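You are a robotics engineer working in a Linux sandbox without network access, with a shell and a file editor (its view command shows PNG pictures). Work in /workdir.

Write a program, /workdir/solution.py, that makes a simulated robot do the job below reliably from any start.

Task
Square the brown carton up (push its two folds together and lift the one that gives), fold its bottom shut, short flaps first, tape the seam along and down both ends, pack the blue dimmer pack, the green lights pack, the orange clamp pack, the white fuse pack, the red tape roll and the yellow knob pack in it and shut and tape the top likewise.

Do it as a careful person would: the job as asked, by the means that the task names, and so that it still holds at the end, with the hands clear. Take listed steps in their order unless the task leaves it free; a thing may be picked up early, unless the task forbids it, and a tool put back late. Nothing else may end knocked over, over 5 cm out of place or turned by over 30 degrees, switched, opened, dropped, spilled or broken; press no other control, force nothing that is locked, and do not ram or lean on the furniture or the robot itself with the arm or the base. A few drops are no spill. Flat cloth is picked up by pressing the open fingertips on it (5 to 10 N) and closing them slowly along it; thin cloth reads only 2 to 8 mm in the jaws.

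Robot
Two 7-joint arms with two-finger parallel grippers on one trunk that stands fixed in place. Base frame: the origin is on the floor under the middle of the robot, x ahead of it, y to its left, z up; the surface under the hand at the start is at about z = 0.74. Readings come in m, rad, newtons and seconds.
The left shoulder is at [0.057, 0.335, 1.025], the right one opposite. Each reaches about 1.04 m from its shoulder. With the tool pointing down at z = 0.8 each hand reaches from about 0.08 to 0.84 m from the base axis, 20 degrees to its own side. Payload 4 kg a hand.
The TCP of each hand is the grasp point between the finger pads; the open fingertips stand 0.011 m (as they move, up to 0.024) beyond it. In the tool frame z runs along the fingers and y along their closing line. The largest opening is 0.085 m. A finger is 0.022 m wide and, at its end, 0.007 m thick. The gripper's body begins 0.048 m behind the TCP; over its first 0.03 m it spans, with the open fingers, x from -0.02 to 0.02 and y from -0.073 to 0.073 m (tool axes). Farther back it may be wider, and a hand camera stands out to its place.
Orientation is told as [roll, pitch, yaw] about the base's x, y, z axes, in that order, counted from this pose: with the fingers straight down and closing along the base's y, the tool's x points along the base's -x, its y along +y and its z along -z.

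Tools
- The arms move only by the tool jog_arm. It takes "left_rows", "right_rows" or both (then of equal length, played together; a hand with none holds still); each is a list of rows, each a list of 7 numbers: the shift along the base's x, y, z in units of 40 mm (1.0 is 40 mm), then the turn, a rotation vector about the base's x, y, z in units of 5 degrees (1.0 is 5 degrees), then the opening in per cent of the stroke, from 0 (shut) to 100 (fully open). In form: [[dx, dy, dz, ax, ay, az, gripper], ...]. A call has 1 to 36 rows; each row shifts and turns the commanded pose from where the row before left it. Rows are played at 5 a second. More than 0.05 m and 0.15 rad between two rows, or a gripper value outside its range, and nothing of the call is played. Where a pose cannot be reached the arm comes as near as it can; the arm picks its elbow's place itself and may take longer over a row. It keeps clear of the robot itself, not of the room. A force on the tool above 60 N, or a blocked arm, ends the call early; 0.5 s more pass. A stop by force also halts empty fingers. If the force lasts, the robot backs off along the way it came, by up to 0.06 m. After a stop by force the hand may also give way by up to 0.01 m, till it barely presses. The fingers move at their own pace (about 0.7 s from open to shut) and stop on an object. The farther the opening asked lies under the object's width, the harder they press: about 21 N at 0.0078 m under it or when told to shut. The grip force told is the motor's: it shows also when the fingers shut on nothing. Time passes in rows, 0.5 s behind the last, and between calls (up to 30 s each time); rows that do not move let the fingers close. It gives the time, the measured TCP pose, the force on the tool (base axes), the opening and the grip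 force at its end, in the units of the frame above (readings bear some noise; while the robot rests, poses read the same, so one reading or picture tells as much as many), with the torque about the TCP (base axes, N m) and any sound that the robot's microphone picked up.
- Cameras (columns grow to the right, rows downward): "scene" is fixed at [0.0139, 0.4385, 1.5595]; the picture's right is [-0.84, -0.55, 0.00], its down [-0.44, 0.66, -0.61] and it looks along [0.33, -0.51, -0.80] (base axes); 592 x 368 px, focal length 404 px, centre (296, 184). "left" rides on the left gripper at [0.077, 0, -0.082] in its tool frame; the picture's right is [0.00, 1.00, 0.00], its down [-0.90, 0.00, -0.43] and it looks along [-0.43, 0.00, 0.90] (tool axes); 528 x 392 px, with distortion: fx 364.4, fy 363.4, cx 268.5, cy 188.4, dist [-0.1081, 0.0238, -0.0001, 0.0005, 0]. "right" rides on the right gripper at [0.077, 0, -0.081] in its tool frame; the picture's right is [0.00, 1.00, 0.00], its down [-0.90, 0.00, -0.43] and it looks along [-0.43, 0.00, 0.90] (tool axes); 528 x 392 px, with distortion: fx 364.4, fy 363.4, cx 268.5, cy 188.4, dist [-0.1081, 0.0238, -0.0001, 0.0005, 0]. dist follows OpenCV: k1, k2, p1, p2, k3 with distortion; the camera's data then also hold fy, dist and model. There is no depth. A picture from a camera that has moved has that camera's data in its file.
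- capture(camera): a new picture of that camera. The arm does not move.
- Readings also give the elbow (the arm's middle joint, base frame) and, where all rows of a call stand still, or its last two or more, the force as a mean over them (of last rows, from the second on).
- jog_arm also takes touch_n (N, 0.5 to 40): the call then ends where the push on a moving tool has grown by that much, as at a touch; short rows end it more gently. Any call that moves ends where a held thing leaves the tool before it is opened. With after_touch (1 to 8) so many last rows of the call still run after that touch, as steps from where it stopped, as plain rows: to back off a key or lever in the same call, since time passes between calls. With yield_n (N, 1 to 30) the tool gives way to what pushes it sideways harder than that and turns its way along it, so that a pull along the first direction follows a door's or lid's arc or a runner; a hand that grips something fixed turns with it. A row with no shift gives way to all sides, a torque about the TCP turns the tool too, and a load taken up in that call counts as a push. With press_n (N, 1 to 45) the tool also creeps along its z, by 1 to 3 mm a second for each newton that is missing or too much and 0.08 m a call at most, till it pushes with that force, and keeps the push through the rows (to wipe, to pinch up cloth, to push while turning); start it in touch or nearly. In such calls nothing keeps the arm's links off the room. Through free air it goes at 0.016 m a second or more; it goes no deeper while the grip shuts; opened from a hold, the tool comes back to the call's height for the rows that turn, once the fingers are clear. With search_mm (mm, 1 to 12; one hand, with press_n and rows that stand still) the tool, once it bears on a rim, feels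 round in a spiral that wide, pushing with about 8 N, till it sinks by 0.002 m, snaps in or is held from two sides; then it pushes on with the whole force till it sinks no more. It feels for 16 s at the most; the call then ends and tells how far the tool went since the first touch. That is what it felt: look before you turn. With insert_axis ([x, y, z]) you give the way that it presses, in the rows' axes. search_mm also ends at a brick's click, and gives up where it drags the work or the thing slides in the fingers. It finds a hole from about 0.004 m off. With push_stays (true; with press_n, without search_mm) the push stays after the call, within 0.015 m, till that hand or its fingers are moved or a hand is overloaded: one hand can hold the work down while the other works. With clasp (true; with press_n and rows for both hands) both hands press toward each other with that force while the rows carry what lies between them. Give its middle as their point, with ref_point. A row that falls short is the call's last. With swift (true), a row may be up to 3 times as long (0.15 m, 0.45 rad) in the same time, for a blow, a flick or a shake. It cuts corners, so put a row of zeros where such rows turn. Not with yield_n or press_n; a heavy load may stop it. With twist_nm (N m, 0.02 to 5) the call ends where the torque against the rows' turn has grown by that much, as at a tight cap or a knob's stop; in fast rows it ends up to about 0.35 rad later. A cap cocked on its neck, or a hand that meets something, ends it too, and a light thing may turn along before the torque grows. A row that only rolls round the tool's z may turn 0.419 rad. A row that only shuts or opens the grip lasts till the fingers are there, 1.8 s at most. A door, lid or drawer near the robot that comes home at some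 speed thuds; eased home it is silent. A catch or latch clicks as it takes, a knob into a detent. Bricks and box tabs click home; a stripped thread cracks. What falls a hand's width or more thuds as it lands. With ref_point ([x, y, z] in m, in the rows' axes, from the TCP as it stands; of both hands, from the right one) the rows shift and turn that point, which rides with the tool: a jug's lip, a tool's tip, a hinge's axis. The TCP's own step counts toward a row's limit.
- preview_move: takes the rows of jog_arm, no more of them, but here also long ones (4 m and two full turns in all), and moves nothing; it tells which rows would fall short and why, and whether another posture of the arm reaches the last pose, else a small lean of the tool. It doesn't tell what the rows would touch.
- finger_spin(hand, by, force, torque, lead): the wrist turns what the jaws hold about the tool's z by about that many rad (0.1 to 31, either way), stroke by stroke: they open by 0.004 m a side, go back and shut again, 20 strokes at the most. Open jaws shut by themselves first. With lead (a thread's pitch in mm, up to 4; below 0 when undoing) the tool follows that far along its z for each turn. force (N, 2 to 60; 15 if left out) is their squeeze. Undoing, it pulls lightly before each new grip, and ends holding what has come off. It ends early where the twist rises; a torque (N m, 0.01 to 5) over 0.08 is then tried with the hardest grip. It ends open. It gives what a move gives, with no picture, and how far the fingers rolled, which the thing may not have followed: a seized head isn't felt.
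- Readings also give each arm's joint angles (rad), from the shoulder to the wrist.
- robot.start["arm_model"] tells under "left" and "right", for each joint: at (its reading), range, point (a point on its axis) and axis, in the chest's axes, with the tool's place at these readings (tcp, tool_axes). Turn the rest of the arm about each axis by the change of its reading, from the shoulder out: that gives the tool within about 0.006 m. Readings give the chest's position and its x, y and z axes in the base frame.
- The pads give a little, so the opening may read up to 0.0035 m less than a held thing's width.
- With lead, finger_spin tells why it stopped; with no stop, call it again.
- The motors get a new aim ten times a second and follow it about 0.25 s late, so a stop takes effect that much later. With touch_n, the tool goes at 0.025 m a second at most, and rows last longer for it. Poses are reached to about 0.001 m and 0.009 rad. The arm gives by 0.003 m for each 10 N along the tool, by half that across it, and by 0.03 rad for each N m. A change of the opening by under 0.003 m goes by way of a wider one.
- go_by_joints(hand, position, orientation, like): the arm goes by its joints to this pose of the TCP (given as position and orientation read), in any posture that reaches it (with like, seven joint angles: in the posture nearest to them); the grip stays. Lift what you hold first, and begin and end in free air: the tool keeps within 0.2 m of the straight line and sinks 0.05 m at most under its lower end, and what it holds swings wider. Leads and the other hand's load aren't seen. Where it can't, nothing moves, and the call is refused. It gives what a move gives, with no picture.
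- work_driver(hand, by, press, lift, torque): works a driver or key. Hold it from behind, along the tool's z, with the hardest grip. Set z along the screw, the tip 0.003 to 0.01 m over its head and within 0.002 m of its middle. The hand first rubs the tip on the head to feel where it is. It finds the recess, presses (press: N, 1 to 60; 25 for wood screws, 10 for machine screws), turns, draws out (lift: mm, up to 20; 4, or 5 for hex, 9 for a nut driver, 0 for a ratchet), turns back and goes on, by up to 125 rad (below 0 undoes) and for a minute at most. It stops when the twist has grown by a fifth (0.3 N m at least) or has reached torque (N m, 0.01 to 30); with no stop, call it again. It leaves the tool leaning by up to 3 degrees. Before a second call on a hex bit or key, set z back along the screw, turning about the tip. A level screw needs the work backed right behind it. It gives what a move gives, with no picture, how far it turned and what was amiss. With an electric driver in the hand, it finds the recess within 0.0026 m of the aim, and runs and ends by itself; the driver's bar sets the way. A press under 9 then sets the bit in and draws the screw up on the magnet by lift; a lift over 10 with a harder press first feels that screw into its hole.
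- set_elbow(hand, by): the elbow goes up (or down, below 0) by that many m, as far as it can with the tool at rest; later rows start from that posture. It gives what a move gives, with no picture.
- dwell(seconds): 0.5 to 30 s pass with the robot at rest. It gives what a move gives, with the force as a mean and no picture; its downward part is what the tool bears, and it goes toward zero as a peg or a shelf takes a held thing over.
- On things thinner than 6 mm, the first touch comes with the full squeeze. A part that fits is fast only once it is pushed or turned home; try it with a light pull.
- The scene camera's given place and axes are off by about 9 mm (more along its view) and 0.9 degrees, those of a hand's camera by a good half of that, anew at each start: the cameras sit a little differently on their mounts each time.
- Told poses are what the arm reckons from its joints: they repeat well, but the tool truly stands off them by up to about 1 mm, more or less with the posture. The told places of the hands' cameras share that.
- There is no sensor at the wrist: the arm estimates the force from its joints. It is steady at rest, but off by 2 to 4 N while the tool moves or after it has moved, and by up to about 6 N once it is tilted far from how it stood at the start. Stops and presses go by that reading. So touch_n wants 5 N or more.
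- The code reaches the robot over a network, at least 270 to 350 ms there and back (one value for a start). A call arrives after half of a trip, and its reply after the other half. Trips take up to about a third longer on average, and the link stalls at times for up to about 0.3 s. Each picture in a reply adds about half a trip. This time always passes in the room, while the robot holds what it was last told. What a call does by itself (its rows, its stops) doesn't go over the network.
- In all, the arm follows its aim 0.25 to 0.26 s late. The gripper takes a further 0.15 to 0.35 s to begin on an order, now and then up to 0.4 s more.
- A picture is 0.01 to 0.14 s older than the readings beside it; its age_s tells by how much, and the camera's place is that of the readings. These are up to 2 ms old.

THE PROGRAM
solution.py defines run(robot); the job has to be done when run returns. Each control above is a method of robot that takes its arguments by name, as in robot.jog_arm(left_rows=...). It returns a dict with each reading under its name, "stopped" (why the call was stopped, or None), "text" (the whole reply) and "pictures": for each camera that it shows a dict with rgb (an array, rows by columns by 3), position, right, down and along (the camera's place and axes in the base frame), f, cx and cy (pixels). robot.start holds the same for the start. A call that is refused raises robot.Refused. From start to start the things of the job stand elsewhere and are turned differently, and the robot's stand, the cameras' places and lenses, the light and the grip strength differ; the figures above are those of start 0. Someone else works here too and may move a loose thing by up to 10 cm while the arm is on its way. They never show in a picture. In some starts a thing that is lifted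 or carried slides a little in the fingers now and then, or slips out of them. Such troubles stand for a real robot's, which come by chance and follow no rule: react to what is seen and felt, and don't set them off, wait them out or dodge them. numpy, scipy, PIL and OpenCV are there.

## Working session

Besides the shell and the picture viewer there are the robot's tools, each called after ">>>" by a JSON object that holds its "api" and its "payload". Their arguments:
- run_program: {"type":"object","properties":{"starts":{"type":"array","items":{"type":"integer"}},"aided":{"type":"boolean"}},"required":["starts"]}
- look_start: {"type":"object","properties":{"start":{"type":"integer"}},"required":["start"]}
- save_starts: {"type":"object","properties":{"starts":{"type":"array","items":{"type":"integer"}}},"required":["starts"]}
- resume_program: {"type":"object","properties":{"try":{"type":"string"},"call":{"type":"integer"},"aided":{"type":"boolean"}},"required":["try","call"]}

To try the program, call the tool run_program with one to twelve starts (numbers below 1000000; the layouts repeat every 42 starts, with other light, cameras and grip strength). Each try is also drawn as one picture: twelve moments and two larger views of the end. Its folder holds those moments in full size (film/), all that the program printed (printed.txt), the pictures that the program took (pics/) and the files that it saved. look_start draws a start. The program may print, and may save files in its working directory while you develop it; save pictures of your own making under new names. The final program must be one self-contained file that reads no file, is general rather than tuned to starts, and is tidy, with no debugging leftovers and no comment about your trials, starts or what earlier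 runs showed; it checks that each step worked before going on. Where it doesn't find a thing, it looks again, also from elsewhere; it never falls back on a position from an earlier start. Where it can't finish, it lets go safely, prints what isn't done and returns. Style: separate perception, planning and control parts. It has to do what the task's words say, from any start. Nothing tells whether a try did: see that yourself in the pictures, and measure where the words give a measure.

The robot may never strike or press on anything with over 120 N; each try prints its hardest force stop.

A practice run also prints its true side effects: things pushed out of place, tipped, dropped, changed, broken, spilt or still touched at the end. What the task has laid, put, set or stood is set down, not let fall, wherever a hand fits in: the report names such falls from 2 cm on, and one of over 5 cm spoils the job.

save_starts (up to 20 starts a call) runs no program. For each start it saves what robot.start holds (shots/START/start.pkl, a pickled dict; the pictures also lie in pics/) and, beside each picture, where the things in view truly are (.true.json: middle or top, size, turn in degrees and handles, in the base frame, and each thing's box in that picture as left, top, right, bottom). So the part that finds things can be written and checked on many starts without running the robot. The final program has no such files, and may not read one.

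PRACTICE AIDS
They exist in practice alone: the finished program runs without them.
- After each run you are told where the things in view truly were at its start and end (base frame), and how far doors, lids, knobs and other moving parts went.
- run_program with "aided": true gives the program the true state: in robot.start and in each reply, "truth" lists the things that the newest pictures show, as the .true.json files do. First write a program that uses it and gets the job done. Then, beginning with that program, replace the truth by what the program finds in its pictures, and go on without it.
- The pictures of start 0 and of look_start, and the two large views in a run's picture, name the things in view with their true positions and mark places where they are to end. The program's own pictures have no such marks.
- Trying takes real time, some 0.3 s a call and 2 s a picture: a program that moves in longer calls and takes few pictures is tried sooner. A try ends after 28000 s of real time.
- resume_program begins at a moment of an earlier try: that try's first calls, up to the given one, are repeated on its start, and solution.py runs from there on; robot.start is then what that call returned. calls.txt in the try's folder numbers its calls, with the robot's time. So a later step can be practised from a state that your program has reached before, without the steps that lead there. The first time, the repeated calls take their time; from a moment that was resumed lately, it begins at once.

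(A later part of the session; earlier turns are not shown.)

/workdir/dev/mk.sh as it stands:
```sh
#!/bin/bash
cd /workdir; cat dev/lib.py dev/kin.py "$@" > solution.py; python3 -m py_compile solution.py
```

```bash
cd /workdir; ls; wc -l src/*.py dev/*.py; cat mk.sh; cat src/a_geometry.py
```

```text
__pycache__
ck
dev
dry.sh
dryall.sh
mk.sh
old
pics
runs
shots
show.sh
solution.py
src
start0
tmp
   193 src/a_geometry.py
   376 src/b_planning.py
   266 src/c_moves.py
   154 src/d_control.py
   426 src/f_steps.py
    94 src/z_debug.py
     3 dev/base.py
    24 dev/cam.py
    19 dev/e1.py
    40 dev/e2.py
    49 dev/e3.py
    43 dev/e4.py
    21 dev/e5.py
    12 dev/gun.py
   106 dev/kin.py
    16 dev/layouts.py
    97 dev/lib.py
    13 dev/log.py
     6 dev/looks.py
    42 dev/mock.py
     9 dev/off.py
    44 dev/off2.py
    12 dev/pics.py
    89 dev/stub.py
    43 dev/x0.py
    13 dev/x1.py
    24 dev/x10.py
    43 dev/x11.py
    43 dev/x12.py
    45 dev/x13.py
    30 dev/x14.py
    31 dev/x15.py
    21 dev/x2.py
    19 dev/x3.py
    29 dev/x4.py
    42 dev/x5.py
    22 dev/x6.py
    11 dev/x7.py
    38 dev/x8.py
    35 dev/x9.py
  2643 total
#!/bin/bash
# ./mk.sh [stub] : builds the development solution
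cd /workdir; if [ "$1" = stub ]; then P=dev/stub.py; else P=src/e_perception.py; fi
cat src/[a-d]_*.py $P src/f_steps.py src/z_debug.py > solution.py; python3 -m py_compile solution.py
"""Square up a flat carton, shut and tape its bottom, pack six goods, shut and tape its top.

Parts: geometry, planning (kinematics, room, posture choice), control (the two arms),
perception (what the cameras show) and the steps of the job.
Lengths are in metres, angles in degrees; poses are 4 x 4 matrices in the base frame.
"""
import itertools
import re
from collections import namedtuple

import cv2
import numpy as np
from scipy import ndimage, optimize
from scipy.spatial.transform import Rotation

# ---------------------------------------------------------------- geometry

HANDS = ('left', 'right')
SIDE = {'left': 1, 'right': -1}
OTHER = {'left': 'right', 'right': 'left'}
DOWN = np.diag([-1.0, 1.0, -1.0])   # tool axes with the fingers straight down
EX, EY, EZ = np.eye(3)
TABLE_Z = 0.74
STROKE = 0.085                      # largest opening of a gripper
FINGER = 0.011                      # half the width of a finger

inverse = np.linalg.inv
norm = np.linalg.norm


class Trouble(Exception):
    """A step did not work and cannot be made good."""


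def vec(*values):
    return np.array(values, float)


def unit(v):
    return v / norm(v)


def sin(a):
    return np.sin(np.radians(a))


def cos(a):
    return np.cos(np.radians(a))


def atan2(y, x):
    return np.degrees(np.arctan2(y, x))


def wrap(a, period=360):
    return (a + period / 2) % period - period / 2


def about(axis, a):
    return Rotation.from_rotvec(np.radians(a) * axis).as_matrix()


def rx(a):
    return about(EX, a)


def ry(a):
    return about(EY, a)


def rz(a):
    return about(EZ, a)


def frame(p=(0, 0, 0), R=np.eye(3)):
    M = np.eye(4)
    M[:3, :3], M[:3, 3] = R, p
    return M


def place(M):
    return M[:3, 3]


def yaw_of(M):
    return atan2(M[1, 0], M[0, 0])


def apply(M, points):
    return np.asarray(points, float) @ M[:3, :3].T + M[:3, 3]


def shifted(M, step):
    return frame(step) @ M


def raised(M, by):
    return shifted(M, (0, 0, by))


def with_point(point, R, offset):
    """The pose with axes R whose own point `offset` lies at `point`."""
    return frame(np.asarray(point, float) - R @ np.asarray(offset, float), R)


def axes_from(z, x):
    """Axes with the given z, and x as near to the given one as can be."""
    z = unit(np.asarray(z, float))
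    x = unit(x - z * (x @ z))
    return np.column_stack([x, np.cross(z, x), z])


def turn_between(A, B):
    """Rotation vector (rad) from pose A to pose B."""
    return Rotation.from_matrix(B[:3, :3] @ A[:3, :3].T).as_rotvec()


def blend(A, B, share):
    R = Rotation.from_rotvec(turn_between(A, B) * share).as_matrix() @ A[:3, :3]
    return frame(place(A) + (place(B) - place(A)) * share, R)


def pieces(A, B, step, turn):
    """How many pieces of at most `step` m and `turn` rad lead from A to B."""
    return max(1, int(np.ceil(max(norm(place(B) - place(A)) / step, norm(turn_between(A, B)) / turn) - 1e-6)))


def refine(*paths, step=0.04, turn=0.16):
    """Paths of equal length, cut into short pieces together."""
    fine = [[path[0]] for path in paths]
    for i in range(1, len(paths[0])):
        n = max(pieces(path[i - 1], path[i], step, turn) for path in paths)
        for path, out in zip(paths, fine):
            out += [blend(path[i - 1], path[i], (j + 1) / n) for j in range(n)]
    return fine


def tip_depth(opening):
    """How far the fingertips stand beyond the TCP at this opening."""
    return float(np.interp(opening, (0, 0.02, 0.045, 0.065, STROKE), (0.024, 0.0235, 0.021, 0.017, 0.011)))



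# ---------------------------------------------------------------- the things

LENGTH, WIDTH, HEIGHT = 0.2, 0.14, 0.101    # the carton, between its creases
CARD = 0.0035
FLAP = 0.07
RIM = HEIGHT / 2                            # these four count from the carton's middle
TOP = RIM + CARD / 2
END = LENGTH / 2 + CARD
FLOOR = 0.0055 - RIM
ROLLER = 0.012                              # radius of the tape gun's roller
GUN_HALF = 0.029                            # half the gun's thickness
BOARD = 0.011                               # thickness of the board under the goods


class Thing:
    """A thing, or one state of it, and the block that it fills in its own frame."""

    def __init__(self, name, low, high):
        self.name, self.low, self.high = name, vec(*low), vec(*high)
        self.middle, self.size = (self.low + self.high) / 2, self.high - self.low
        self.corners = np.array(list(itertools.product(*zip(low, high))))


class Carton(Thing):
    """The squared carton, whose flaps stand out so far below and above."""

    def __init__(self, below, above):
        super().__init__('carton', (-END, -WIDTH / 2 - CARD, -RIM - below), (END, WIDTH / 2 + CARD, RIM + above))


class Good(Thing):
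    """A good, and its place in the carton: how far along the seam, and how high over the floor."""

    def __init__(self, name, size, along, base):
        super().__init__(name, -vec(*size) / 2, vec(*size) / 2)
        self.along, self.base = along, base


FLAT = Thing('carton', (-RIM - FLAP, -LENGTH / 2 - WIDTH, 0), (RIM + FLAP, LENGTH / 2, 0.013))
LYING, TUBE = Carton(FLAP, FLAP), Carton(FLAP, FLAP)
BOTTOM_FOLDED, BOTTOM_TAPED = Carton(FLAP, 0.045), Carton(FLAP, CARD)
OPEN, TOP_FOLDED, TOP_TAPED = Carton(0.002, FLAP), Carton(0.002, 0.045), Carton(0.002, CARD)
GUN = Thing('tape gun', (-0.295, -0.012, -GUN_HALF), (0.012, 0.113, GUN_HALF))
GOODS_BOARD = Thing('goods board', (-0.145, -0.1, 0), (0.145, 0.1, BOARD))
GOODS = (Good('blue dimmer pack', (0.072, 0.05, 0.04), -0.044, 0),
         Good('green lights pack', (0.076, 0.052, 0.04), 0.046, 0),
         Good('orange clamp pack', (0.06, 0.042, 0.03), -0.06, 0.04),
         Good('white fuse pack', (0.054, 0.036, 0.022), 0.003, 0.04),
         Good('red tape roll', (0.054, 0.054, 0.019), 0.003, 0.062),
         Good('yellow knob pack', (0.046, 0.046, 0.028), 0.061, 0.04))
```

```bash
cd /workdir; cat src/f_steps.py
```

```text
# ---------------------------------------------------------------- the steps

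TRIES = 3


def stand(x, y, yaw, thing):
    """The pose of a thing that stands on the table."""
    return frame((x, y, TABLE_Z - thing.low[2]), rz(yaw))


def offset(A, B, reach=0.12):
    """How far a thing's points, up to `reach` from its middle, lie apart at two poses."""
    return norm(place(A) - place(B)) + reach * norm(turn_between(A, B))


def outside(thing, pose, point):
    """How far a point lies outside a thing."""
    return norm(np.maximum(np.abs(apply(inverse(pose), point) - thing.middle) - thing.size / 2, 0))


class Job:
    """The steps of the job, and what is known of where the things are."""

    def __init__(self, robot):
        self.room = Room()
        self.planner = Planner(robot.start, self.room)
        self.arms = Arms(robot, self.planner)
        self.eyes = Eyes(robot.start)
        self.poses = {}
        self.carton = FLAT
        self.grip = None            # the hand's pose in the gun's frame, while it holds the gun

    @property
    def box(self):
        return self.poses['carton']

    # -------- looking and reaching

    def note(self, thing, pose):
        self.poses[thing.name] = pose
        self.room.put(thing.name, pose @ frame(thing.middle), thing.size)
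        if thing.name == 'carton':
            self.carton = thing

    def park(self, *hands):
        for hand in hands:
            self.arms.approach(parking(hand, place(self.box)), opening=STROKE)

    def approach(self, moves, touches=(), opening=None, busy=()):
        """Go to the start of a move; if there is no way, get the free hands out of the way first."""
        ways = self.arms.approach(moves, touches, opening)
        if ways is None:
            self.park(*(hand for hand in HANDS if hand not in busy and not len(self.arms.load[hand])))
            ways = self.arms.approach(moves, touches, opening)
        if ways is None:
            raise Trouble('the arms find no way to do it')
        return ways

    def view(self, hand):
        return self.eyes.view(hand, self.arms.picture(hand))

    def look(self, hands, point, distance, yaw):
        hand, = self.approach([viewing(hand, point, distance, yaw) for hand in hands], opening=STROKE)
        return self.view(hand)

    def find(self, thing, hands=HANDS):
        """Look where the thing should be, then from farther off; note where it is."""
        near = self.poses[thing.name]
        for attempt in range(TRIES + 1):
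            top = apply(near, thing.corners).max(0)[2]
            point = vec(*apply(near, thing.middle)[:2], top)
            distance = 0.16 + 0.7 * thing.size.max() + 0.04 * attempt
            view = self.look(hands, point, distance, yaw_of(near) + 90 * (thing is FLAT) + 50 * attempt)
            pose = self.eyes.find(thing, [view], near)
            if pose is not None:
                self.note(thing, pose)
                if norm(place(pose) - place(near)) < 0.05:
                    return pose
                near = pose
        raise Trouble(f'the {thing.name} is not to be seen as it should be')

    def reach_for(self, thing, moves, touches, opening, hands=HANDS):
        """Go to the start of the move that `moves` lays out for the thing's pose, and see that it is still there."""
        for attempt in range(TRIES):
            ways = self.approach(moves(self.poses[thing.name]), touches, opening)
            before = self.poses[thing.name]
            if attempt == TRIES - 1 or self.eyes.is_at(thing, [self.view(hand) for hand in ways], before):
                break
            if offset(self.find(thing, hands), before) < 0.005:
                return self.approach(moves(self.poses[thing.name]), touches, opening)
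        return ways

    def survey(self):
        """Look over the table from both hands and note what stands on it."""
        ahead = 0.0
        for attempt in range(TRIES):
            spots = {'left': (0.33 + ahead, 0.06, 1.13), 'right': (0.33 + ahead, -0.37, 1.13)}
            self.approach({h: [Way(view=frame(spots[h], ry(-40 * ahead) @ DOWN))] for h in HANDS}, opening=STROKE)
            bench = self.eyes.bench([self.view(h) for h in HANDS] + [self.view('scene')])
            if bench and bench.front_x < 0.27 + ahead:
                break
            ahead = bench.front_x - 0.2 if bench else ahead + 0.1
        else:
            raise Trouble('the things on the table are not all to be seen')
        self.room.front_x, self.room.wall_y = bench.front_x, bench.wall_y
        self.room.put('leaflet', bench.leaflet @ frame((0.137, 0, 0.1), ry(36)), (0.12, 0.46, 0.36))
        self.room.put('clutter', frame((bench.front_x + 0.45, bench.wall_y + 1.2, TABLE_Z)), (0.34, 0.44, 0.18))
        for thing, pose in bench.things:
            self.note(thing, pose)

    # -------- choosing where to work

    def clearance(self, thing, pose):
        """Cost of the thing standing so near to other things, or to the table's edge."""
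        points = apply(pose, thing.low + thing.size * np.array(list(itertools.product(np.linspace(0, 1, 5), repeat=3))))
        gap = self.room.gap(np.column_stack([points, np.zeros(len(points))]), ('table', 'carton')).min()
        return shortfall(gap, 0.04, 0.008, 0.03) + shortfall(points[:, 0].min() - self.room.front_x, 0.025, -0.01, 0.03)

    def easiest(self, thing, spots, costs, count=1):
        """The best spots for the carton: `costs` yields, part by part, the cost of the work at a spot."""
        best = []
        for pose in spots:
            total, bound = self.clearance(thing, pose), best[-1][0] if len(best) == count else BARRED
            for cost in costs(pose) if total < bound else ():
                total += cost
                if total >= bound:
                    break
            if total < bound:
                best = sorted(best + [(total, pose)], key=lambda pair: pair[0])[:count]
        if not best:
            raise Trouble('there is no room on the table that the arms reach')
        return [pose for _, pose in best]

    def spots(self, thing, yaws):
        xs = self.room.front_x + np.arange(0.1, 0.3, 0.02)
        ys = self.room.wall_y + np.arange(0.38, 0.72, 0.025)
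        return [stand(x, y, yaw, thing) for x in xs for y in ys for yaw in yaws]

    def station(self, thing):
        """Where the carton is best shut and taped."""
        tape, load = taping(GUN_GRIP), gun_load(GUN_GRIP)
        moves = [short_flaps(thing is TUBE), straddling(), steadying(), long_flaps(*HANDS),
                 reaching_sides() if thing is TUBE else keeping_short_flaps()]

        def costs(pose):
            if thing is OPEN:
                yield max(shortfall(outside(thing, pose, place(self.poses[good.name])), 0.11, 0.05, 0.04) for good in GOODS)
            yield 2 * self.planner.ease_of(placed(tape, pose), ('carton', 'tape gun'), load)
            for move in moves:
                yield self.planner.ease_of(placed(move, pose), ('carton',))

        def tape_cost(pose):
            return self.planner.rate_pair(placed(starting_tape(GUN_GRIP), pose), ('carton', 'tape gun'), {'left': NO_LOAD, 'right': load})

        return min(self.easiest(thing, self.spots(thing, range(0, 71, 5)), costs, 12), key=lambda pose: sum(costs(pose)) + tape_cost(pose))

    # -------- the carton

    def lay_ready(self):
        """Slide the flat carton to where there is room to square it."""
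        move = squaring()
        for _ in range(TRIES):
            flat = self.find(FLAT)
            spots = [flat] + [stand(self.room.front_x + x, self.room.wall_y + y, 0, FLAT)
                              for x in np.arange(0.12, 0.22, 0.015) for y in np.arange(0.55, 0.68, 0.015)]

            def costs(pose):
                yield self.clearance(LYING, self.lying(pose)) + (0 if pose is flat else 0.6) + abs(yaw_of(pose)) / 12
                yield self.planner.ease_of(placed(move, pose), ('carton', 'table'))

            goal, = self.easiest(FLAT, spots, costs)
            if offset(goal, flat) < 0.012:
                return
            ways = self.reach_for(FLAT, lambda pose: dragging(pose, goal), ('carton', 'table'), STROKE)
            self.arms.follow(ways, 'above').follow(ways, 'press', 0.04).play()
            report(self.arms, 'pressed')
            self.arms.follow(ways, 'drag', 0.08, 0.3).pause(ways, 1).follow(ways, 'clear', 0.15).play()
            self.note(FLAT, goal)
        raise Trouble('the flat carton does not slide into place')

    @staticmethod
    def lying(flat):
        """The pose of the squared carton that comes of a flat one."""
        return flat @ frame((0, -0.11, WIDTH / 2 + CARD), rz(90) @ rx(-90))

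    def square_up(self):
        arms = self.arms
        for higher in (0, 0.0015, -0.0015, 0.003):
            self.lay_ready()
            ways = self.reach_for(FLAT, lambda pose: placed(squaring(higher), pose), ('carton', 'table'),
                                  {'left': CLASP_OPENING, 'right': STROKE})
            arms.follow(ways, 'above').follow(ways, 'down', 0.06).play()
            report(arms, 'down')
            idle = {h: arms.force(h) for h in HANDS}
            arms.follow(ways, 'push', 0.03).play()
            report(arms, 'push')
            arms.follow(ways, 'open', 0.03).play()
            report(arms, 'open')
            push = (arms.force('left') - idle['left'] - arms.force('right') + idle['right']) @ self.box[:3, 1] / 2
            say('push', push); push = 10 if SPY.mock else push
            if 3 < push < 28:
                break
            arms.move({h: shifted(arms.aim[h], self.box[:3, 1] * 0.04 * SIDE[h]) for h in HANDS}, 0.06)
            arms.follow(ways, 'hover').play()
        else:
            raise Trouble('its fold does not rise')
        arms.follow(ways, 'rise', 0.07).follow(ways, 'level', 0.05, 0.5).follow(ways, 'leave')
        arms.follow(ways, 'over', 0.07).pause(HANDS, 10).follow(ways, 'back', 0.1).play()
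        self.note(LYING, self.lying(self.box))
        self.find(LYING)

    def carry(self, moves, thing):
        """Do a two-handed carry, after which the carton should be `thing`."""
        arms = self.arms
        ways = self.reach_for(self.carton, moves, ('carton',), CLASP_OPENING)
        arms.follow(ways, 'near').follow(ways, 'clasp', 0.05).play()
        report(arms, 'clasped')
        arms.follow(ways, 'course', 0.12, 0.5).follow(ways, 'land', 0.04).play()
        report(arms, 'landed')
        arms.follow(ways, 'part', 0.05).follow(ways, 'clear').play()
        self.note(thing, ways['left'].goal)
        self.find(thing)

    def stand_up(self):
        station = self.station(TUBE)

        def costs(pose):
            yield 3 * norm(place(pose) - place(station)) + 3 * norm(place(pose) - place(self.box))
            yield self.planner.ease_of(standing_up(self.box, pose), ('carton',))

        goals = self.easiest(TUBE, self.spots(TUBE, (85,)), costs, 3)
        self.carry(lambda pose: [standing_up(pose, goal) for goal in goals], TUBE)
        self.swing_to(station)

    def swing_to(self, goal):
        arms = self.arms
        for _ in range(TRIES):
            ways = self.reach_for(self.carton, lambda pose: swinging(pose, goal), ('carton',), 0.045)
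            arms.follow(ways, 'pinch', 0.1).play()
            arms.pause(ways, 1, 0).play()
            report(arms, 'pinched')
            if not arms.follow(ways, 'lift', 0.05).follow(ways, 'course', 0.1, 0.5).follow(ways, 'land', 0.05).play(carrying=True):
                self.note(self.carton, goal)
            arms.pause(ways, 4, 0.04).move({h: arms.aim[h] @ frame((0, 0, -0.07)) for h in ways})
            if offset(self.find(self.carton), goal) < 0.03:
                return
        raise Trouble('the carton does not come to where it can be shut')

    def fold_short_flaps(self, empty):
        arms = self.arms
        ways = self.reach_for(self.carton, lambda pose: placed(short_flaps(empty), pose), ('carton',), 0)
        arms.follow(ways, 'beside').follow(ways, 'fold', 0.07).pause(HANDS, 20).play()
        report(arms, 'short')
        arms.follow(ways, 'back', 0.12).play()

    def fold_bottom(self):
        """Both hands push at once, so that the light carton stays where it is."""
        arms = self.arms
        self.fold_short_flaps(empty=True)
        self.find(TUBE)
        ways = self.reach_for(TUBE, lambda pose: placed(long_flaps(*HANDS), pose), ('carton',), 0)
        arms.follow(ways, 'beside').follow(ways, 'fold', 0.06).pause(HANDS, 10).play()
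        report(arms, 'long')
        arms.follow(ways, 'back', 0.12).play()
        self.note(BOTTOM_FOLDED, self.box)
        self.park('right')
        self.find(BOTTOM_FOLDED, ('left',))

    def fold_top(self):
        """The left hand keeps the short flaps down till the first long one lies on them."""
        arms = self.arms
        self.fold_short_flaps(empty=False)
        self.park('right')
        keep = self.reach_for(OPEN, lambda pose: placed(keeping_short_flaps(), pose), ('carton',), STROKE, ('left',))
        arms.follow(keep, 'press', 0.08).play()
        report(arms, 'kept')
        right = self.approach(placed(long_flaps('right'), self.box), ('carton',), 0, busy=keep)
        arms.follow(right, 'beside').follow(right, 'fold', 0.07).follow(keep, 'hover', 0.15).play()
        left = self.approach(placed(long_flaps('left'), self.box), ('carton',), 0, busy=right)
        arms.follow(left, 'beside').follow(left, 'fold', 0.07).pause(left, 10).play()
        report(arms, 'long')
        arms.follow({**left, **right}, 'back', 0.12).play()
        self.note(TOP_FOLDED, self.box)
        self.park('right')
        self.find(TOP_FOLDED, ('left',))

    def turn_over(self):
        def costs(pose):
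            yield 3 * norm(place(pose) - place(self.box)) + self.clearance(Carton(0.085, 0.085), pose @ frame(R=ry(90)))
            yield self.planner.ease_of(turning_over(self.box, pose), ('carton',))

        middles = self.easiest(BOTTOM_TAPED, self.spots(BOTTOM_TAPED, (-20, -5, 10, 25)), costs, 3)
        self.carry(lambda pose: [turning_over(pose, middle) for middle in middles], OPEN)
        self.swing_to(self.station(OPEN))

    # -------- the tape

    def take_gun(self):
        arms = self.arms
        self.find(GUN, ('right',))
        ways = self.reach_for(GUN, lambda pose: placed(taking_gun(), pose), ('tape gun', 'table'), 0.055, ('right',))
        arms.follow(ways, 'above').follow(ways, 'grip', 0.05).play()
        arms.pause(ways, 1, 0.0185).play()
        report(arms, 'gripped'); say(arms.read['right_grasp_force'])
        arms.follow(ways, 'swivel', 0.05).play(carrying=True)
        report(arms, 'swivelled')
        arms.pause(ways, 1, 0).play()
        arms.follow(ways, 'lift', 0.1).play(carrying=True)
        report(arms, 'lifted'); say(arms.read['right_grasp_force'])
        self.grip = self.eyes.grip(self.view('right'), arms.pose('right'))
        arms.load['right'] = gun_load(self.grip)
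        self.room.drop(GUN.name)

    def lay_gun(self):
        arms = self.arms
        ways = self.approach(placed(laying_gun(self.grip), self.poses[GUN.name]), ('table',))
        self.eyes.grip(self.view('right'), arms.pose('right'))
        arms.follow(ways, 'above', 0.12).follow(ways, 'lower', 0.04).play()
        arms.pause(ways, 4, 0.055).follow(ways, 'clear').play()
        arms.load['right'], self.grip = NO_LOAD, None
        self.note(GUN, self.poses[GUN.name])
        self.view('right')

    def press_on(self, goal, inward, lag):
        """Move the gun to `goal`, and on till the hand lags so far behind its aim. Returns the extra shift."""
        extra = 0.0
        for _ in range(TRIES):
            self.arms.move({'right': shifted(goal, inward * extra)}, 0.03)
            roller = inverse(self.grip)
            missing = lag - (place(self.arms.aim['right'] @ roller) - place(self.arms.pose('right') @ roller)) @ inward
            say('lag', round(lag - missing, 4), extra); missing = 0 if SPY.mock else missing
            if abs(missing) < 0.0015:
                break
            extra = np.clip(extra + missing, -0.006, 0.012)
        return frame(inward * extra)

    def tape(self, thing):
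        arms = self.arms
        self.take_gun()
        box = self.find(self.carton, ('left',))
        along = box[:3, 0]
        ways = self.approach(placed(starting_tape(self.grip), box), ('carton',), {'left': STRADDLE_OPENING, 'right': 0})
        hold, gun = ways['left'], ways['right']
        middle, near = gun.then
        self.eyes.grip(self.view('right'), arms.pose('right'))
        arms.move({'left': hold['press'][0]}, 0.06)
        report(arms, 'straddled')
        arms.move({'right': gun['beside']}, 0.08)
        arms.heard.clear()
        extra = self.press_on(gun['press'][0], -along, 0.0095)
        report(arms, 'far')
        arms.add({'right': extra @ gun['leg']}, 0.04).add({'right': extra @ gun['corner']}, 0.03).move({'right': gun['along']}, 0.05)
        report(arms, 'half')
        arms.add({'left': [raised(arms.aim['left'], 0.035), shifted(raised(arms.aim['left'], 0.06), box[:3, 1] * 0.18)]}, 0.15)
        arms.set_elbow_for('right', middle, ('carton',))
        arms.move({'right': middle['along']}, 0.05, 0.3)
        report(arms, 'along')
        arms.set_elbow_for('right', near, ('carton',))
        hold = self.approach(placed(steadying(), box), ('carton',), HOLD_OPENING)
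        arms.follow(hold, 'press', 0.05).play()
        report(arms, 'steadied')
        self.eyes.grip(self.view('right'), arms.pose('right'))
        arms.move({'right': near['corner']}, 0.03)
        extra = self.press_on(near['press'][0], along, 0.006)
        report(arms, 'near')
        arms.move({'right': extra @ near['leg']}, 0.03)
        report(arms, 'leg')
        arms.move({'right': extra @ near['cut']}, 0.03, 0.2)
        report(arms, 'cut')
        say(arms.heard)
        arms.add({'right': near['leave']}, 0.06).follow(hold, 'hover', 0.1).play()
        say(arms.heard)
        self.note(thing, box)
        self.park('left')
        self.lay_gun()
        self.find(thing)
        self.check_tape()

    def check_tape(self):
        for end in (1, -1):
            point, out = apply(self.box, (end * END, 0, RIM - 0.02)), self.box[:3, 0] * end
            ways = self.arms.approach([viewing(h, point, 0.24, yaw_of(self.box) + 90, out) for h in HANDS], opening=STROKE)
            for hand in ways or ():
                self.eyes.tape(self.view(hand), self.box)

    # -------- the goods

    def pack(self, good):
        arms = self.arms
        width = good.size[1]
        touches = ('goods board', *(g.name for g in GOODS))

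        def moves(pose):
            ways = packing(good, pose, self.box)
            for way in ways:
                way.cost += self.planner.squeeze([way[stage][0] for stage in ('hover', 'grip')], ('table', *touches))
            return [{hand: ways} for hand in HANDS]

        ways = self.reach_for(good, moves, ('carton', *touches), width + 0.024)
        hand, = ways
        arms.follow(ways, 'above').follow(ways, 'grip', 0.06).play()
        arms.pause(ways, 1, 0).play()
        report(arms, 'gripped ' + good.name)
        arms.follow(ways, 'lift', 0.15).follow(ways, 'course').play(carrying=True)
        self.eyes.held(good, self.view(hand))
        arms.follow(ways, 'near', 0.12).follow(ways, 'put', 0.04).play(carrying=True)
        report(arms, 'put')
        arms.pause(ways, 1, width + 0.01).play()
        arms.follow(ways, 'clear', 0.15).play()
        self.room.drop(good.name)
        self.eyes.packed(good, self.view(hand), self.box)

    def steps(self):
        yield 'find the things', self.survey
        yield 'square the carton up', self.square_up
        yield 'stand it bottom up', self.stand_up
        yield 'fold its bottom shut', self.fold_bottom
        yield 'tape its bottom', lambda: self.tape(BOTTOM_TAPED)
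        yield 'turn it over', self.turn_over
        for good in GOODS:
            yield 'pack the ' + good.name, lambda good=good: self.pack(good)
        yield 'fold its top shut', self.fold_top
        yield 'tape its top', lambda: self.tape(TOP_TAPED)
        yield 'take the hands away', lambda: self.park(*HANDS)
```

```bash
cd /workdir; cat src/c_moves.py
```

```text
# ---------------------------------------------------------------- planning: the moves
# A move is a dict of the ways in which each hand can do its part, mostly in the frame of the thing worked on.
# The flat carton's frame lies on the table under the middle of its lower long wall, y toward the left fold.
# The squared carton's frame is in its middle, x along the seam, z toward the end that is being worked on.
# The tape gun's frame is in its roller, x toward the nose, y toward the roll.

CLASP_OPENING = 0.06
STRADDLE_OPENING = 0.07
HOLD_OPENING = 0.04
TURNING_STYLES = ((1, 33, 60), (1, 33, 72), (1, 47, 60), (1, 47, 72), (1, 60, 72), (-1, 60, 33), (-1, 60, 47), (-1, 60, 60))

GUN_PICK = frame((-0.188, 0.0335, 0), ry(-14) @ rz(180) @ DOWN)             # the hand on the lying gun
GUN_GRIP = frame((-0.1946, 0.0335, -0.005), ry(-35.7) @ rz(180) @ DOWN)     # with the handle's end against the palm
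GUN_NOSE = vec(0.012, 0, -GUN_HALF)
GUN_BALLS = np.array([(0, 0, 0, 0.028), (-0.05, 0.025, 0, 0.035), (-0.105, 0.058, 0, 0.06), (-0.16, 0.035, 0, 0.03),
                      (-0.24, 0.0335, 0, 0.02), (-0.285, 0.0335, 0, 0.027)])


def gun_load(grip):
    return np.column_stack([apply(inverse(grip), GUN_BALLS[:, :3]), GUN_BALLS[:, 3]])


def viewing(hand, point, distance, yaw, side=None):
    """Hold the camera `distance` from a point: above it, or off to `side`; best with its rows along the bearing `yaw`."""
    sight = (0.077 - distance * sin(15), 0, distance * cos(15) - 0.082)
    tilts = (0, 15, 30) if side is None else (50, 35)
    side = unit(vec(0.06 - point[0], 0.335 * SIDE[hand] - point[1], 0)) if side is None else side
    return {hand: [Way(cost + abs(tilt - tilts[0]) / 60,
                       view=with_point(point, about(np.cross(EZ, side), tilt) @ rz(yaw + turn) @ ry(10) @ DOWN, sight))
                   for turn, cost in ((-90, 0), (90, 0), (0, 0.3), (180, 0.3)) for tilt in tilts]}


def parking(hand, work):
    """Hold the hand high on its own side, well away from the place of work."""
    spots = [vec(x, y * SIDE[hand], 1.12) for x, y in ((0.4, 0.36), (0.36, 0.46), (0.32, 0.56), (0.28, 0.66))]
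    return {hand: [Way(abs(turn) / 400 + 0.1 * i + 8 * max(0, 0.42 - norm((spot - work)[:2])), park=frame(spot, rz(turn) @ DOWN))
                   for i, spot in enumerate(spots) for turn in (0, -90, 90, 180)]}


def dragging(start, goal):
    """Slide the flat carton over the table under the open fingertips."""
    def tips(z, turn, lean):
        return with_point((0, -0.07, z), rz(turn) @ ry(-lean) @ DOWN, (-FINGER * np.sign(lean), 0, tip_depth(STROKE)))

    course = [blend(start, goal, share) for share in np.linspace(0, 1, 4)]
    return [{hand: [Way(lean / 100, hover=start @ tips(0.12, turn, lean), above=start @ tips(0.025, turn, lean),
                        press=start @ tips(0.004, turn, lean), drag=course @ tips(0.004, turn, lean),
                        clear=goal @ tips(0.1, turn, lean)) for turn in (0,) for lean in (0, 20)]}
            for hand in ('right', 'left')]


def squaring(higher=0.0):
    """Push the folds together till the right one rises, lead it up and then past upright, as card springs back."""
    def left(y, lean):
        return with_point((0, y, 2 * FINGER * sin(lean)), rx(-lean) @ rz(-90) @ DOWN, (-FINGER, 0, tip_depth(CLASP_OPENING)))

    def right(y, z, lean, finger, yaw):
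        side = finger * (STROKE / 2 + 0.001 * (finger + 1)) * cos(yaw)
        return with_point((0, y, z), rx(lean) @ rz(yaw) @ DOWN, (0, side, tip_depth(STROKE)))

    def inward(a):
        return np.interp(a, (8, 20, 45), (0.025, 0.008, 0.002)), 0.11 * (1 - cos(a))

    def backing(a):
        return left(LENGTH / 2 - sum(inward(a)), np.interp(a, (20, 50, 90), (9, 13, 26)))

    def lifting(a, yaw):
        press, slide = inward(a)
        rise = WIDTH * sin(a) + np.interp(a, (8, 20, 90), (0.0087 + higher, 0.0024, -0.001))
        return right(-LENGTH / 2 - slide + press - WIDTH * cos(a), rise, 25, -1, yaw)

    def leaning(a, lean, yaw):
        return right(-LENGTH / 2 - 0.115 + STROKE - WIDTH * cos(a), 0.0035 + 0.137 * sin(a), lean, 1, yaw)

    opening, rising, over = (4, 8, 12, 16, 20), (30, 45, 60, 75, 90), np.linspace(99, 137, 5)
    near, up = left(LENGTH / 2 + 0.007, 9), backing(90)
    away = shifted(up, (0, 0.16, 0.24))
    ways = {'left': [Way(hover=raised(near, 0.12), above=raised(near, 0.02), down=near, push=backing(0),
                         open=[backing(a) for a in opening], rise=[backing(a) for a in rising], level=[up] * 2,
                         leave=[shifted(up, (0, 0.03, 0)), away], over=[away] * 5, back=[away] * 3)], 'right': []}
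    for yaw in (0, 180):
        near, up = right(-LENGTH / 2 - WIDTH - 0.010, 0.0087 + higher, 25, -1, yaw), leaning(90, 0, yaw)
        ways['right'].append(Way(
            hover=raised(near, 0.12), above=raised(near, 0.02), down=near, push=lifting(0, yaw),
            open=[lifting(a, yaw) for a in opening], rise=[lifting(a, yaw) for a in rising],
            level=[leaning(90, 25, yaw), up], leave=[up] * 2, over=[leaning(a, 0, yaw) for a in over],
            back=[leaning(115, 0, yaw), up, raised(up, 0.08)]))
    return ways


def wall_grip(normal, lean, slant, side, point):
    """Both fingertips on a wall; the hand stands `slant` degrees off it, toward `lean`, and may rock past 90."""
    R = axes_from(-(normal * sin(slant) + lean * cos(slant)), side * (normal * cos(slant) - lean * sin(slant)))
    edge = np.sign(cos(slant))
    return with_point(point + lean * FINGER * edge, R, (-FINGER * side * edge, 0, tip_depth(CLASP_OPENING)))


def clasping(course, goal, axis, half, middle, styles):
    """Clasp the carton by the two walls that face along `axis` and lead it through `course`.

    A style is the direction that the hand leans to, the side of its camera and its slant at each pose.
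    """
    ways = {hand: [] for hand in HANDS}
    for hand, (lean, side, slants) in itertools.product(HANDS, styles):
        normal, slants = axis * SIDE[hand], np.broadcast_to(slants, len(course))
        grips = [pose @ wall_grip(normal, lean, slant, side, middle + normal * (half - 0.006)) for pose, slant in zip(course, slants)]
        near, part = (shifted(grips[i], course[i][:3, :3] @ normal * 0.028) for i in (0, -1))
        ways[hand].append(Way(goal=goal, hover=raised(near, 0.1), near=near, clasp=grips[0], course=grips[1:-1],
                              land=grips[-1], part=part, clear=raised(part, 0.1)))
    return ways


def skimming(poses, corners, lifts):
    """The poses with the carton's lowest corner so far over the table."""
    return [raised(pose, TABLE_Z + lift - apply(pose, corners)[:, 2].min())
            for pose, lift in zip(poses, np.broadcast_to(lifts, len(poses)))]


def standing_up(start, goal):
    poses = skimming([blend(start, goal, share) for share in np.linspace(0, 1, 10)], TUBE.corners, 0.015)
    leans = [EZ * sin(a) - EY * cos(a) for a in (20, 40, 60, 80)]
    styles = [(lean, side, slant) for lean in leans for side, slant in ((1, 33), (1, 47), (-1, 66))]
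    return clasping([start] + poses + [goal], goal, EX, END, vec(0, 0, 0), styles)


def turning_over(start, middle):
    """Bring the carton to the pose `middle`, and turn it there end over end."""
    poses = [blend(start, middle, share) for share in np.linspace(0, 1, 4)]
    poses += [middle @ frame(R=ry(a)) for a in np.linspace(0, 180, 13)[1:]]
    shares = np.r_[np.zeros(5), np.linspace(0, 1, 13)[1:], 1]
    lifts = np.interp(shares[1:-1], (0, 0.3, 0.8, 1), (0.015, 0.05, 0.06, 0.03))
    course = [start] + skimming(poses, BOTTOM_TAPED.corners, lifts) + skimming(poses[-1:], BOTTOM_TAPED.corners, 0)
    styles = [(EZ, side, np.interp(shares, (0, 0.3, 0.7, 1), (first, 80, 100, 180 - last)))
              for side, first, last in TURNING_STYLES]
    return clasping(course, course[-1] @ frame(R=ry(180)), EY, WIDTH / 2 + CARD, EZ * -0.028, styles)


def reaching_sides():
    """The first part of turning the carton over."""
    return {hand: [Way(hover=way['hover'], near=way['near']) for way in ways]
            for hand, ways in turning_over(np.eye(4), np.eye(4)).items()}


def swinging(start, goal):
    """Pinch a long flap and swing the empty carton round by it; one move for each hand."""
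    course = [raised(blend(start, goal, share), 0.03) for share in np.linspace(0, 1, 5)]
    grips = [frame((0, side * (WIDTH + CARD) / 2, RIM + 0.05), ry(pitch) @ rz(turn) @ DOWN)
             for side, turn, pitch in itertools.product((-1, 1), (0, 180), (0, -25, 25))]
    back = frame((0, 0, -0.07))
    return [{hand: [Way(hover=start @ grip @ back, pinch=start @ grip, lift=course[0] @ grip, course=course[1:] @ grip,
                        land=goal @ grip, clear=goal @ grip @ back) for grip in grips]} for hand in ('right', 'left')]


def folding(outward, hinge, last, radius, leans):
    """Push a flap in with shut fingers. `leans` holds choices of (outward, sideways) lean of the hand."""
    def tip(angle, lean, aside):
        run, face = EZ * cos(angle) - outward * sin(angle), outward * cos(angle) + EZ * sin(angle)
        lean = np.interp(angle, (110, 135), (lean, 9))
        R = about(outward, aside) @ axes_from(-(EZ * cos(lean) + outward * sin(lean)), outward)
        point = hinge + run * np.interp(angle, (0, 90), (0.05, radius)) + face * (CARD / 2 + FINGER * abs(face @ R[:, 0]))
        return with_point(point, R, (0, 0, tip_depth(0)))

    return [Way(abs(lean[1]) / 100, hover=shifted(tip(0, *lean), outward * 0.025 + EZ * 0.04), beside=shifted(tip(0, *lean), outward * 0.025),
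                fold=[tip(a, *lean) for a in np.linspace(0, last, 9)],
                back=[tip(a, *lean) for a in np.linspace(last, 40, 5)[1:]] + [shifted(tip(40, *lean), outward * 0.04 + EZ * 0.06)])
            for lean in leans]


def short_flaps(empty):
    """In the empty carton they can be folded so far that they stay level."""
    last, leans = (152, ((15, 0),)) if empty else (112, ((15, 0), (15, -20)))
    return {hand: folding(EX * SIDE[hand], vec(SIDE[hand] * (LENGTH + CARD) / 2, 0, RIM - CARD), last, 0.05, leans) for hand in HANDS}


def long_flaps(*hands):
    return {hand: folding(EY * SIDE[hand], vec(0, SIDE[hand] * (WIDTH + CARD) / 2, RIM), 97, 0.04,
                          ((30, 0), (45, 0), (30, -20 * SIDE[hand]), (30, 20 * SIDE[hand]))) for hand in hands}


def pressing(spot, depth, opening, turns, height=0.09):
    """The left hand's fingertips come down on a spot of the carton's top, with any of the turns given."""
    return {'left': [Way(cost, **{stage: with_point((*spot, TOP + z), R @ DOWN, (0, 0, tip_depth(opening)))
                                  for stage, z in (('hover', height), ('press', -depth))}) for R, cost in turns]}


def keeping_short_flaps():
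    return pressing((0, 0.028), 0.009, STROKE, [(rx(-3) @ rz(-90), 0), (rx(-10) @ rz(-90), 0.3)])


def straddling():
    """Hold both long flaps down, a finger on each."""
    turns = [(rz(yaw) @ ry(-lean), abs(yaw) / 150) for yaw, lean in ((0, 8), (0, 15), (-25, 8), (-25, 15), (-40, 22))]
    return pressing((-0.047, 0), 0.007, STRADDLE_OPENING, turns, 0.07)


def steadying():
    """Hold the carton down behind the gun."""
    turns = [(rz(yaw) @ rx(-lean) @ rz(-90), yaw / 150 + abs(lean - 30) / 50) for yaw in (0, 30) for lean in (30, 45)]
    return pressing((0.045, 0.02), 0.007, HOLD_OPENING, turns, 0.05)


def taping(grip):
    """Roll up the far end, along the seam and down the near end, and tilt the blade into the tape."""
    def at(*marks):
        return [frame((x, 0, TOP + z), ry(pitch) @ rx(90)) @ grip for x, z, pitch in marks]

    out, on = END + ROLLER, ROLLER - 0.004
    middle = Way(along=at((0.03, on, 86), (0, on, 74), (-0.03, on - 0.002, 62), (-0.06, on - 0.004, 50), (-0.09, on - 0.006, 38)))
    near = Way(corner=at((-0.09, on - 0.006, 38), (0.002 - END, on, 37), (-out, on + 0.003, 37), (-out - 0.009, 0.002, 37),
                         (-out - 0.008, -0.014, 37)),
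               press=at((0.008 - out, -0.014, 37)), leg=at((0.008 - out, -0.052, 37)), cut=at((0.008 - out, -0.052, 55)),
               leave=at((-out - 0.012, -0.05, 56), (-out - 0.025, -0.04, 66), (-out - 0.03, -0.01, 70)))
    return {'right': [Way(then=(middle, near), hover=at((out + 0.015, 0.08, 68)),
                          beside=at((out + 0.018, 0.03, 74), (out + 0.018, -0.015, 86), (out + 0.015, -0.058, 86)),
                          press=at((out - 0.014, -0.058, 86)), leg=at((out - 0.014, -0.01, 86)),
                          corner=at((out - 0.005, 0.004, 86), (END + 0.003, ROLLER, 86), (END - 0.006, on + 0.003, 86), (END - 0.016, on, 86)),
                          along=at((0.03, on, 86)))]}


def starting_tape(grip):
    """The left hand holds the flaps down while the right one begins to tape."""
    move = taping(grip)
    rest = len(move['right'][0].path) - 1
    return {'left': [Way(way.cost, hover=way['hover'], press=[way['press'][0]] * rest) for way in straddling()['left']], **move}


def tilted_gun(grip, angle):
    """The hand's pose when it keeps its pitch while the gun, held by `grip`, turns about its nose on the table."""
    return frame(GUN_NOSE + ry(angle) @ (place(grip) - GUN_NOSE), GUN_PICK[:3, :3])


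def taking_gun():
    """Lift the handle with a light grip, so that the gun swivels till the handle's end rests against the palm."""
    swivel = [tilted_gun(GUN_PICK, a) for a in range(5, 31, 5)]
    return {'right': [Way(hover=raised(GUN_PICK, 0.12), above=raised(GUN_PICK, 0.03), grip=GUN_PICK, swivel=swivel,
                          lift=raised(swivel[-1], 0.13))]}


def laying_gun(grip):
    tilt = np.degrees(np.arcsin(grip[0, 2]) - np.arcsin(GUN_PICK[0, 2]))
    lower = [tilted_gun(grip, a) for a in np.linspace(tilt, 0.6, 5)]
    return {'right': [Way(hover=raised(lower[0], 0.1), above=raised(lower[0], 0.01), lower=lower, clear=raised(lower[-1], 0.12))]}


def packing(good, pose, box):
    """Take a good across its width and set it on its place in the carton: the ways, for either hand."""
    length, width, height = good.size
    along = good.along
    pitch = np.interp(abs(along), (0.02, 0.021, 0.045, 0.062), (-12, 12, 12, 20))
    grip = with_point((0, 0, height / 2 - min(0.022, height - 0.006)), ry(pitch) @ rz(180) @ DOWN,
                      (FINGER * np.sign(pitch), 0, tip_depth(width)))
    grip[0, 3] = 0.012 * sin(pitch)
    high = place(box)[2] + RIM + FLAP + 0.06
    ways = []
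    for facing in (0 if along < 0 else 180,) if abs(along) > 0.02 else (0, 180):
        put = box @ frame((along, 0, FLOOR + good.base + height / 2 + 0.001), rz(facing)) @ grip
        over = raised(put, high - place(put)[2])
        for turn in range(0, 360, 180 if length != width else 90):
            pick = pose @ frame(R=rz(turn)) @ grip
            up = blend(pick, over, 0.15)
            up[2, 3] = high
            ways.append(Way(hover=raised(pick, 0.1), above=raised(pick, 0.03), grip=pick, lift=raised(pick, 0.07),
                            course=[up, over], near=raised(put, 0.02), put=put, clear=over))
    return ways
```

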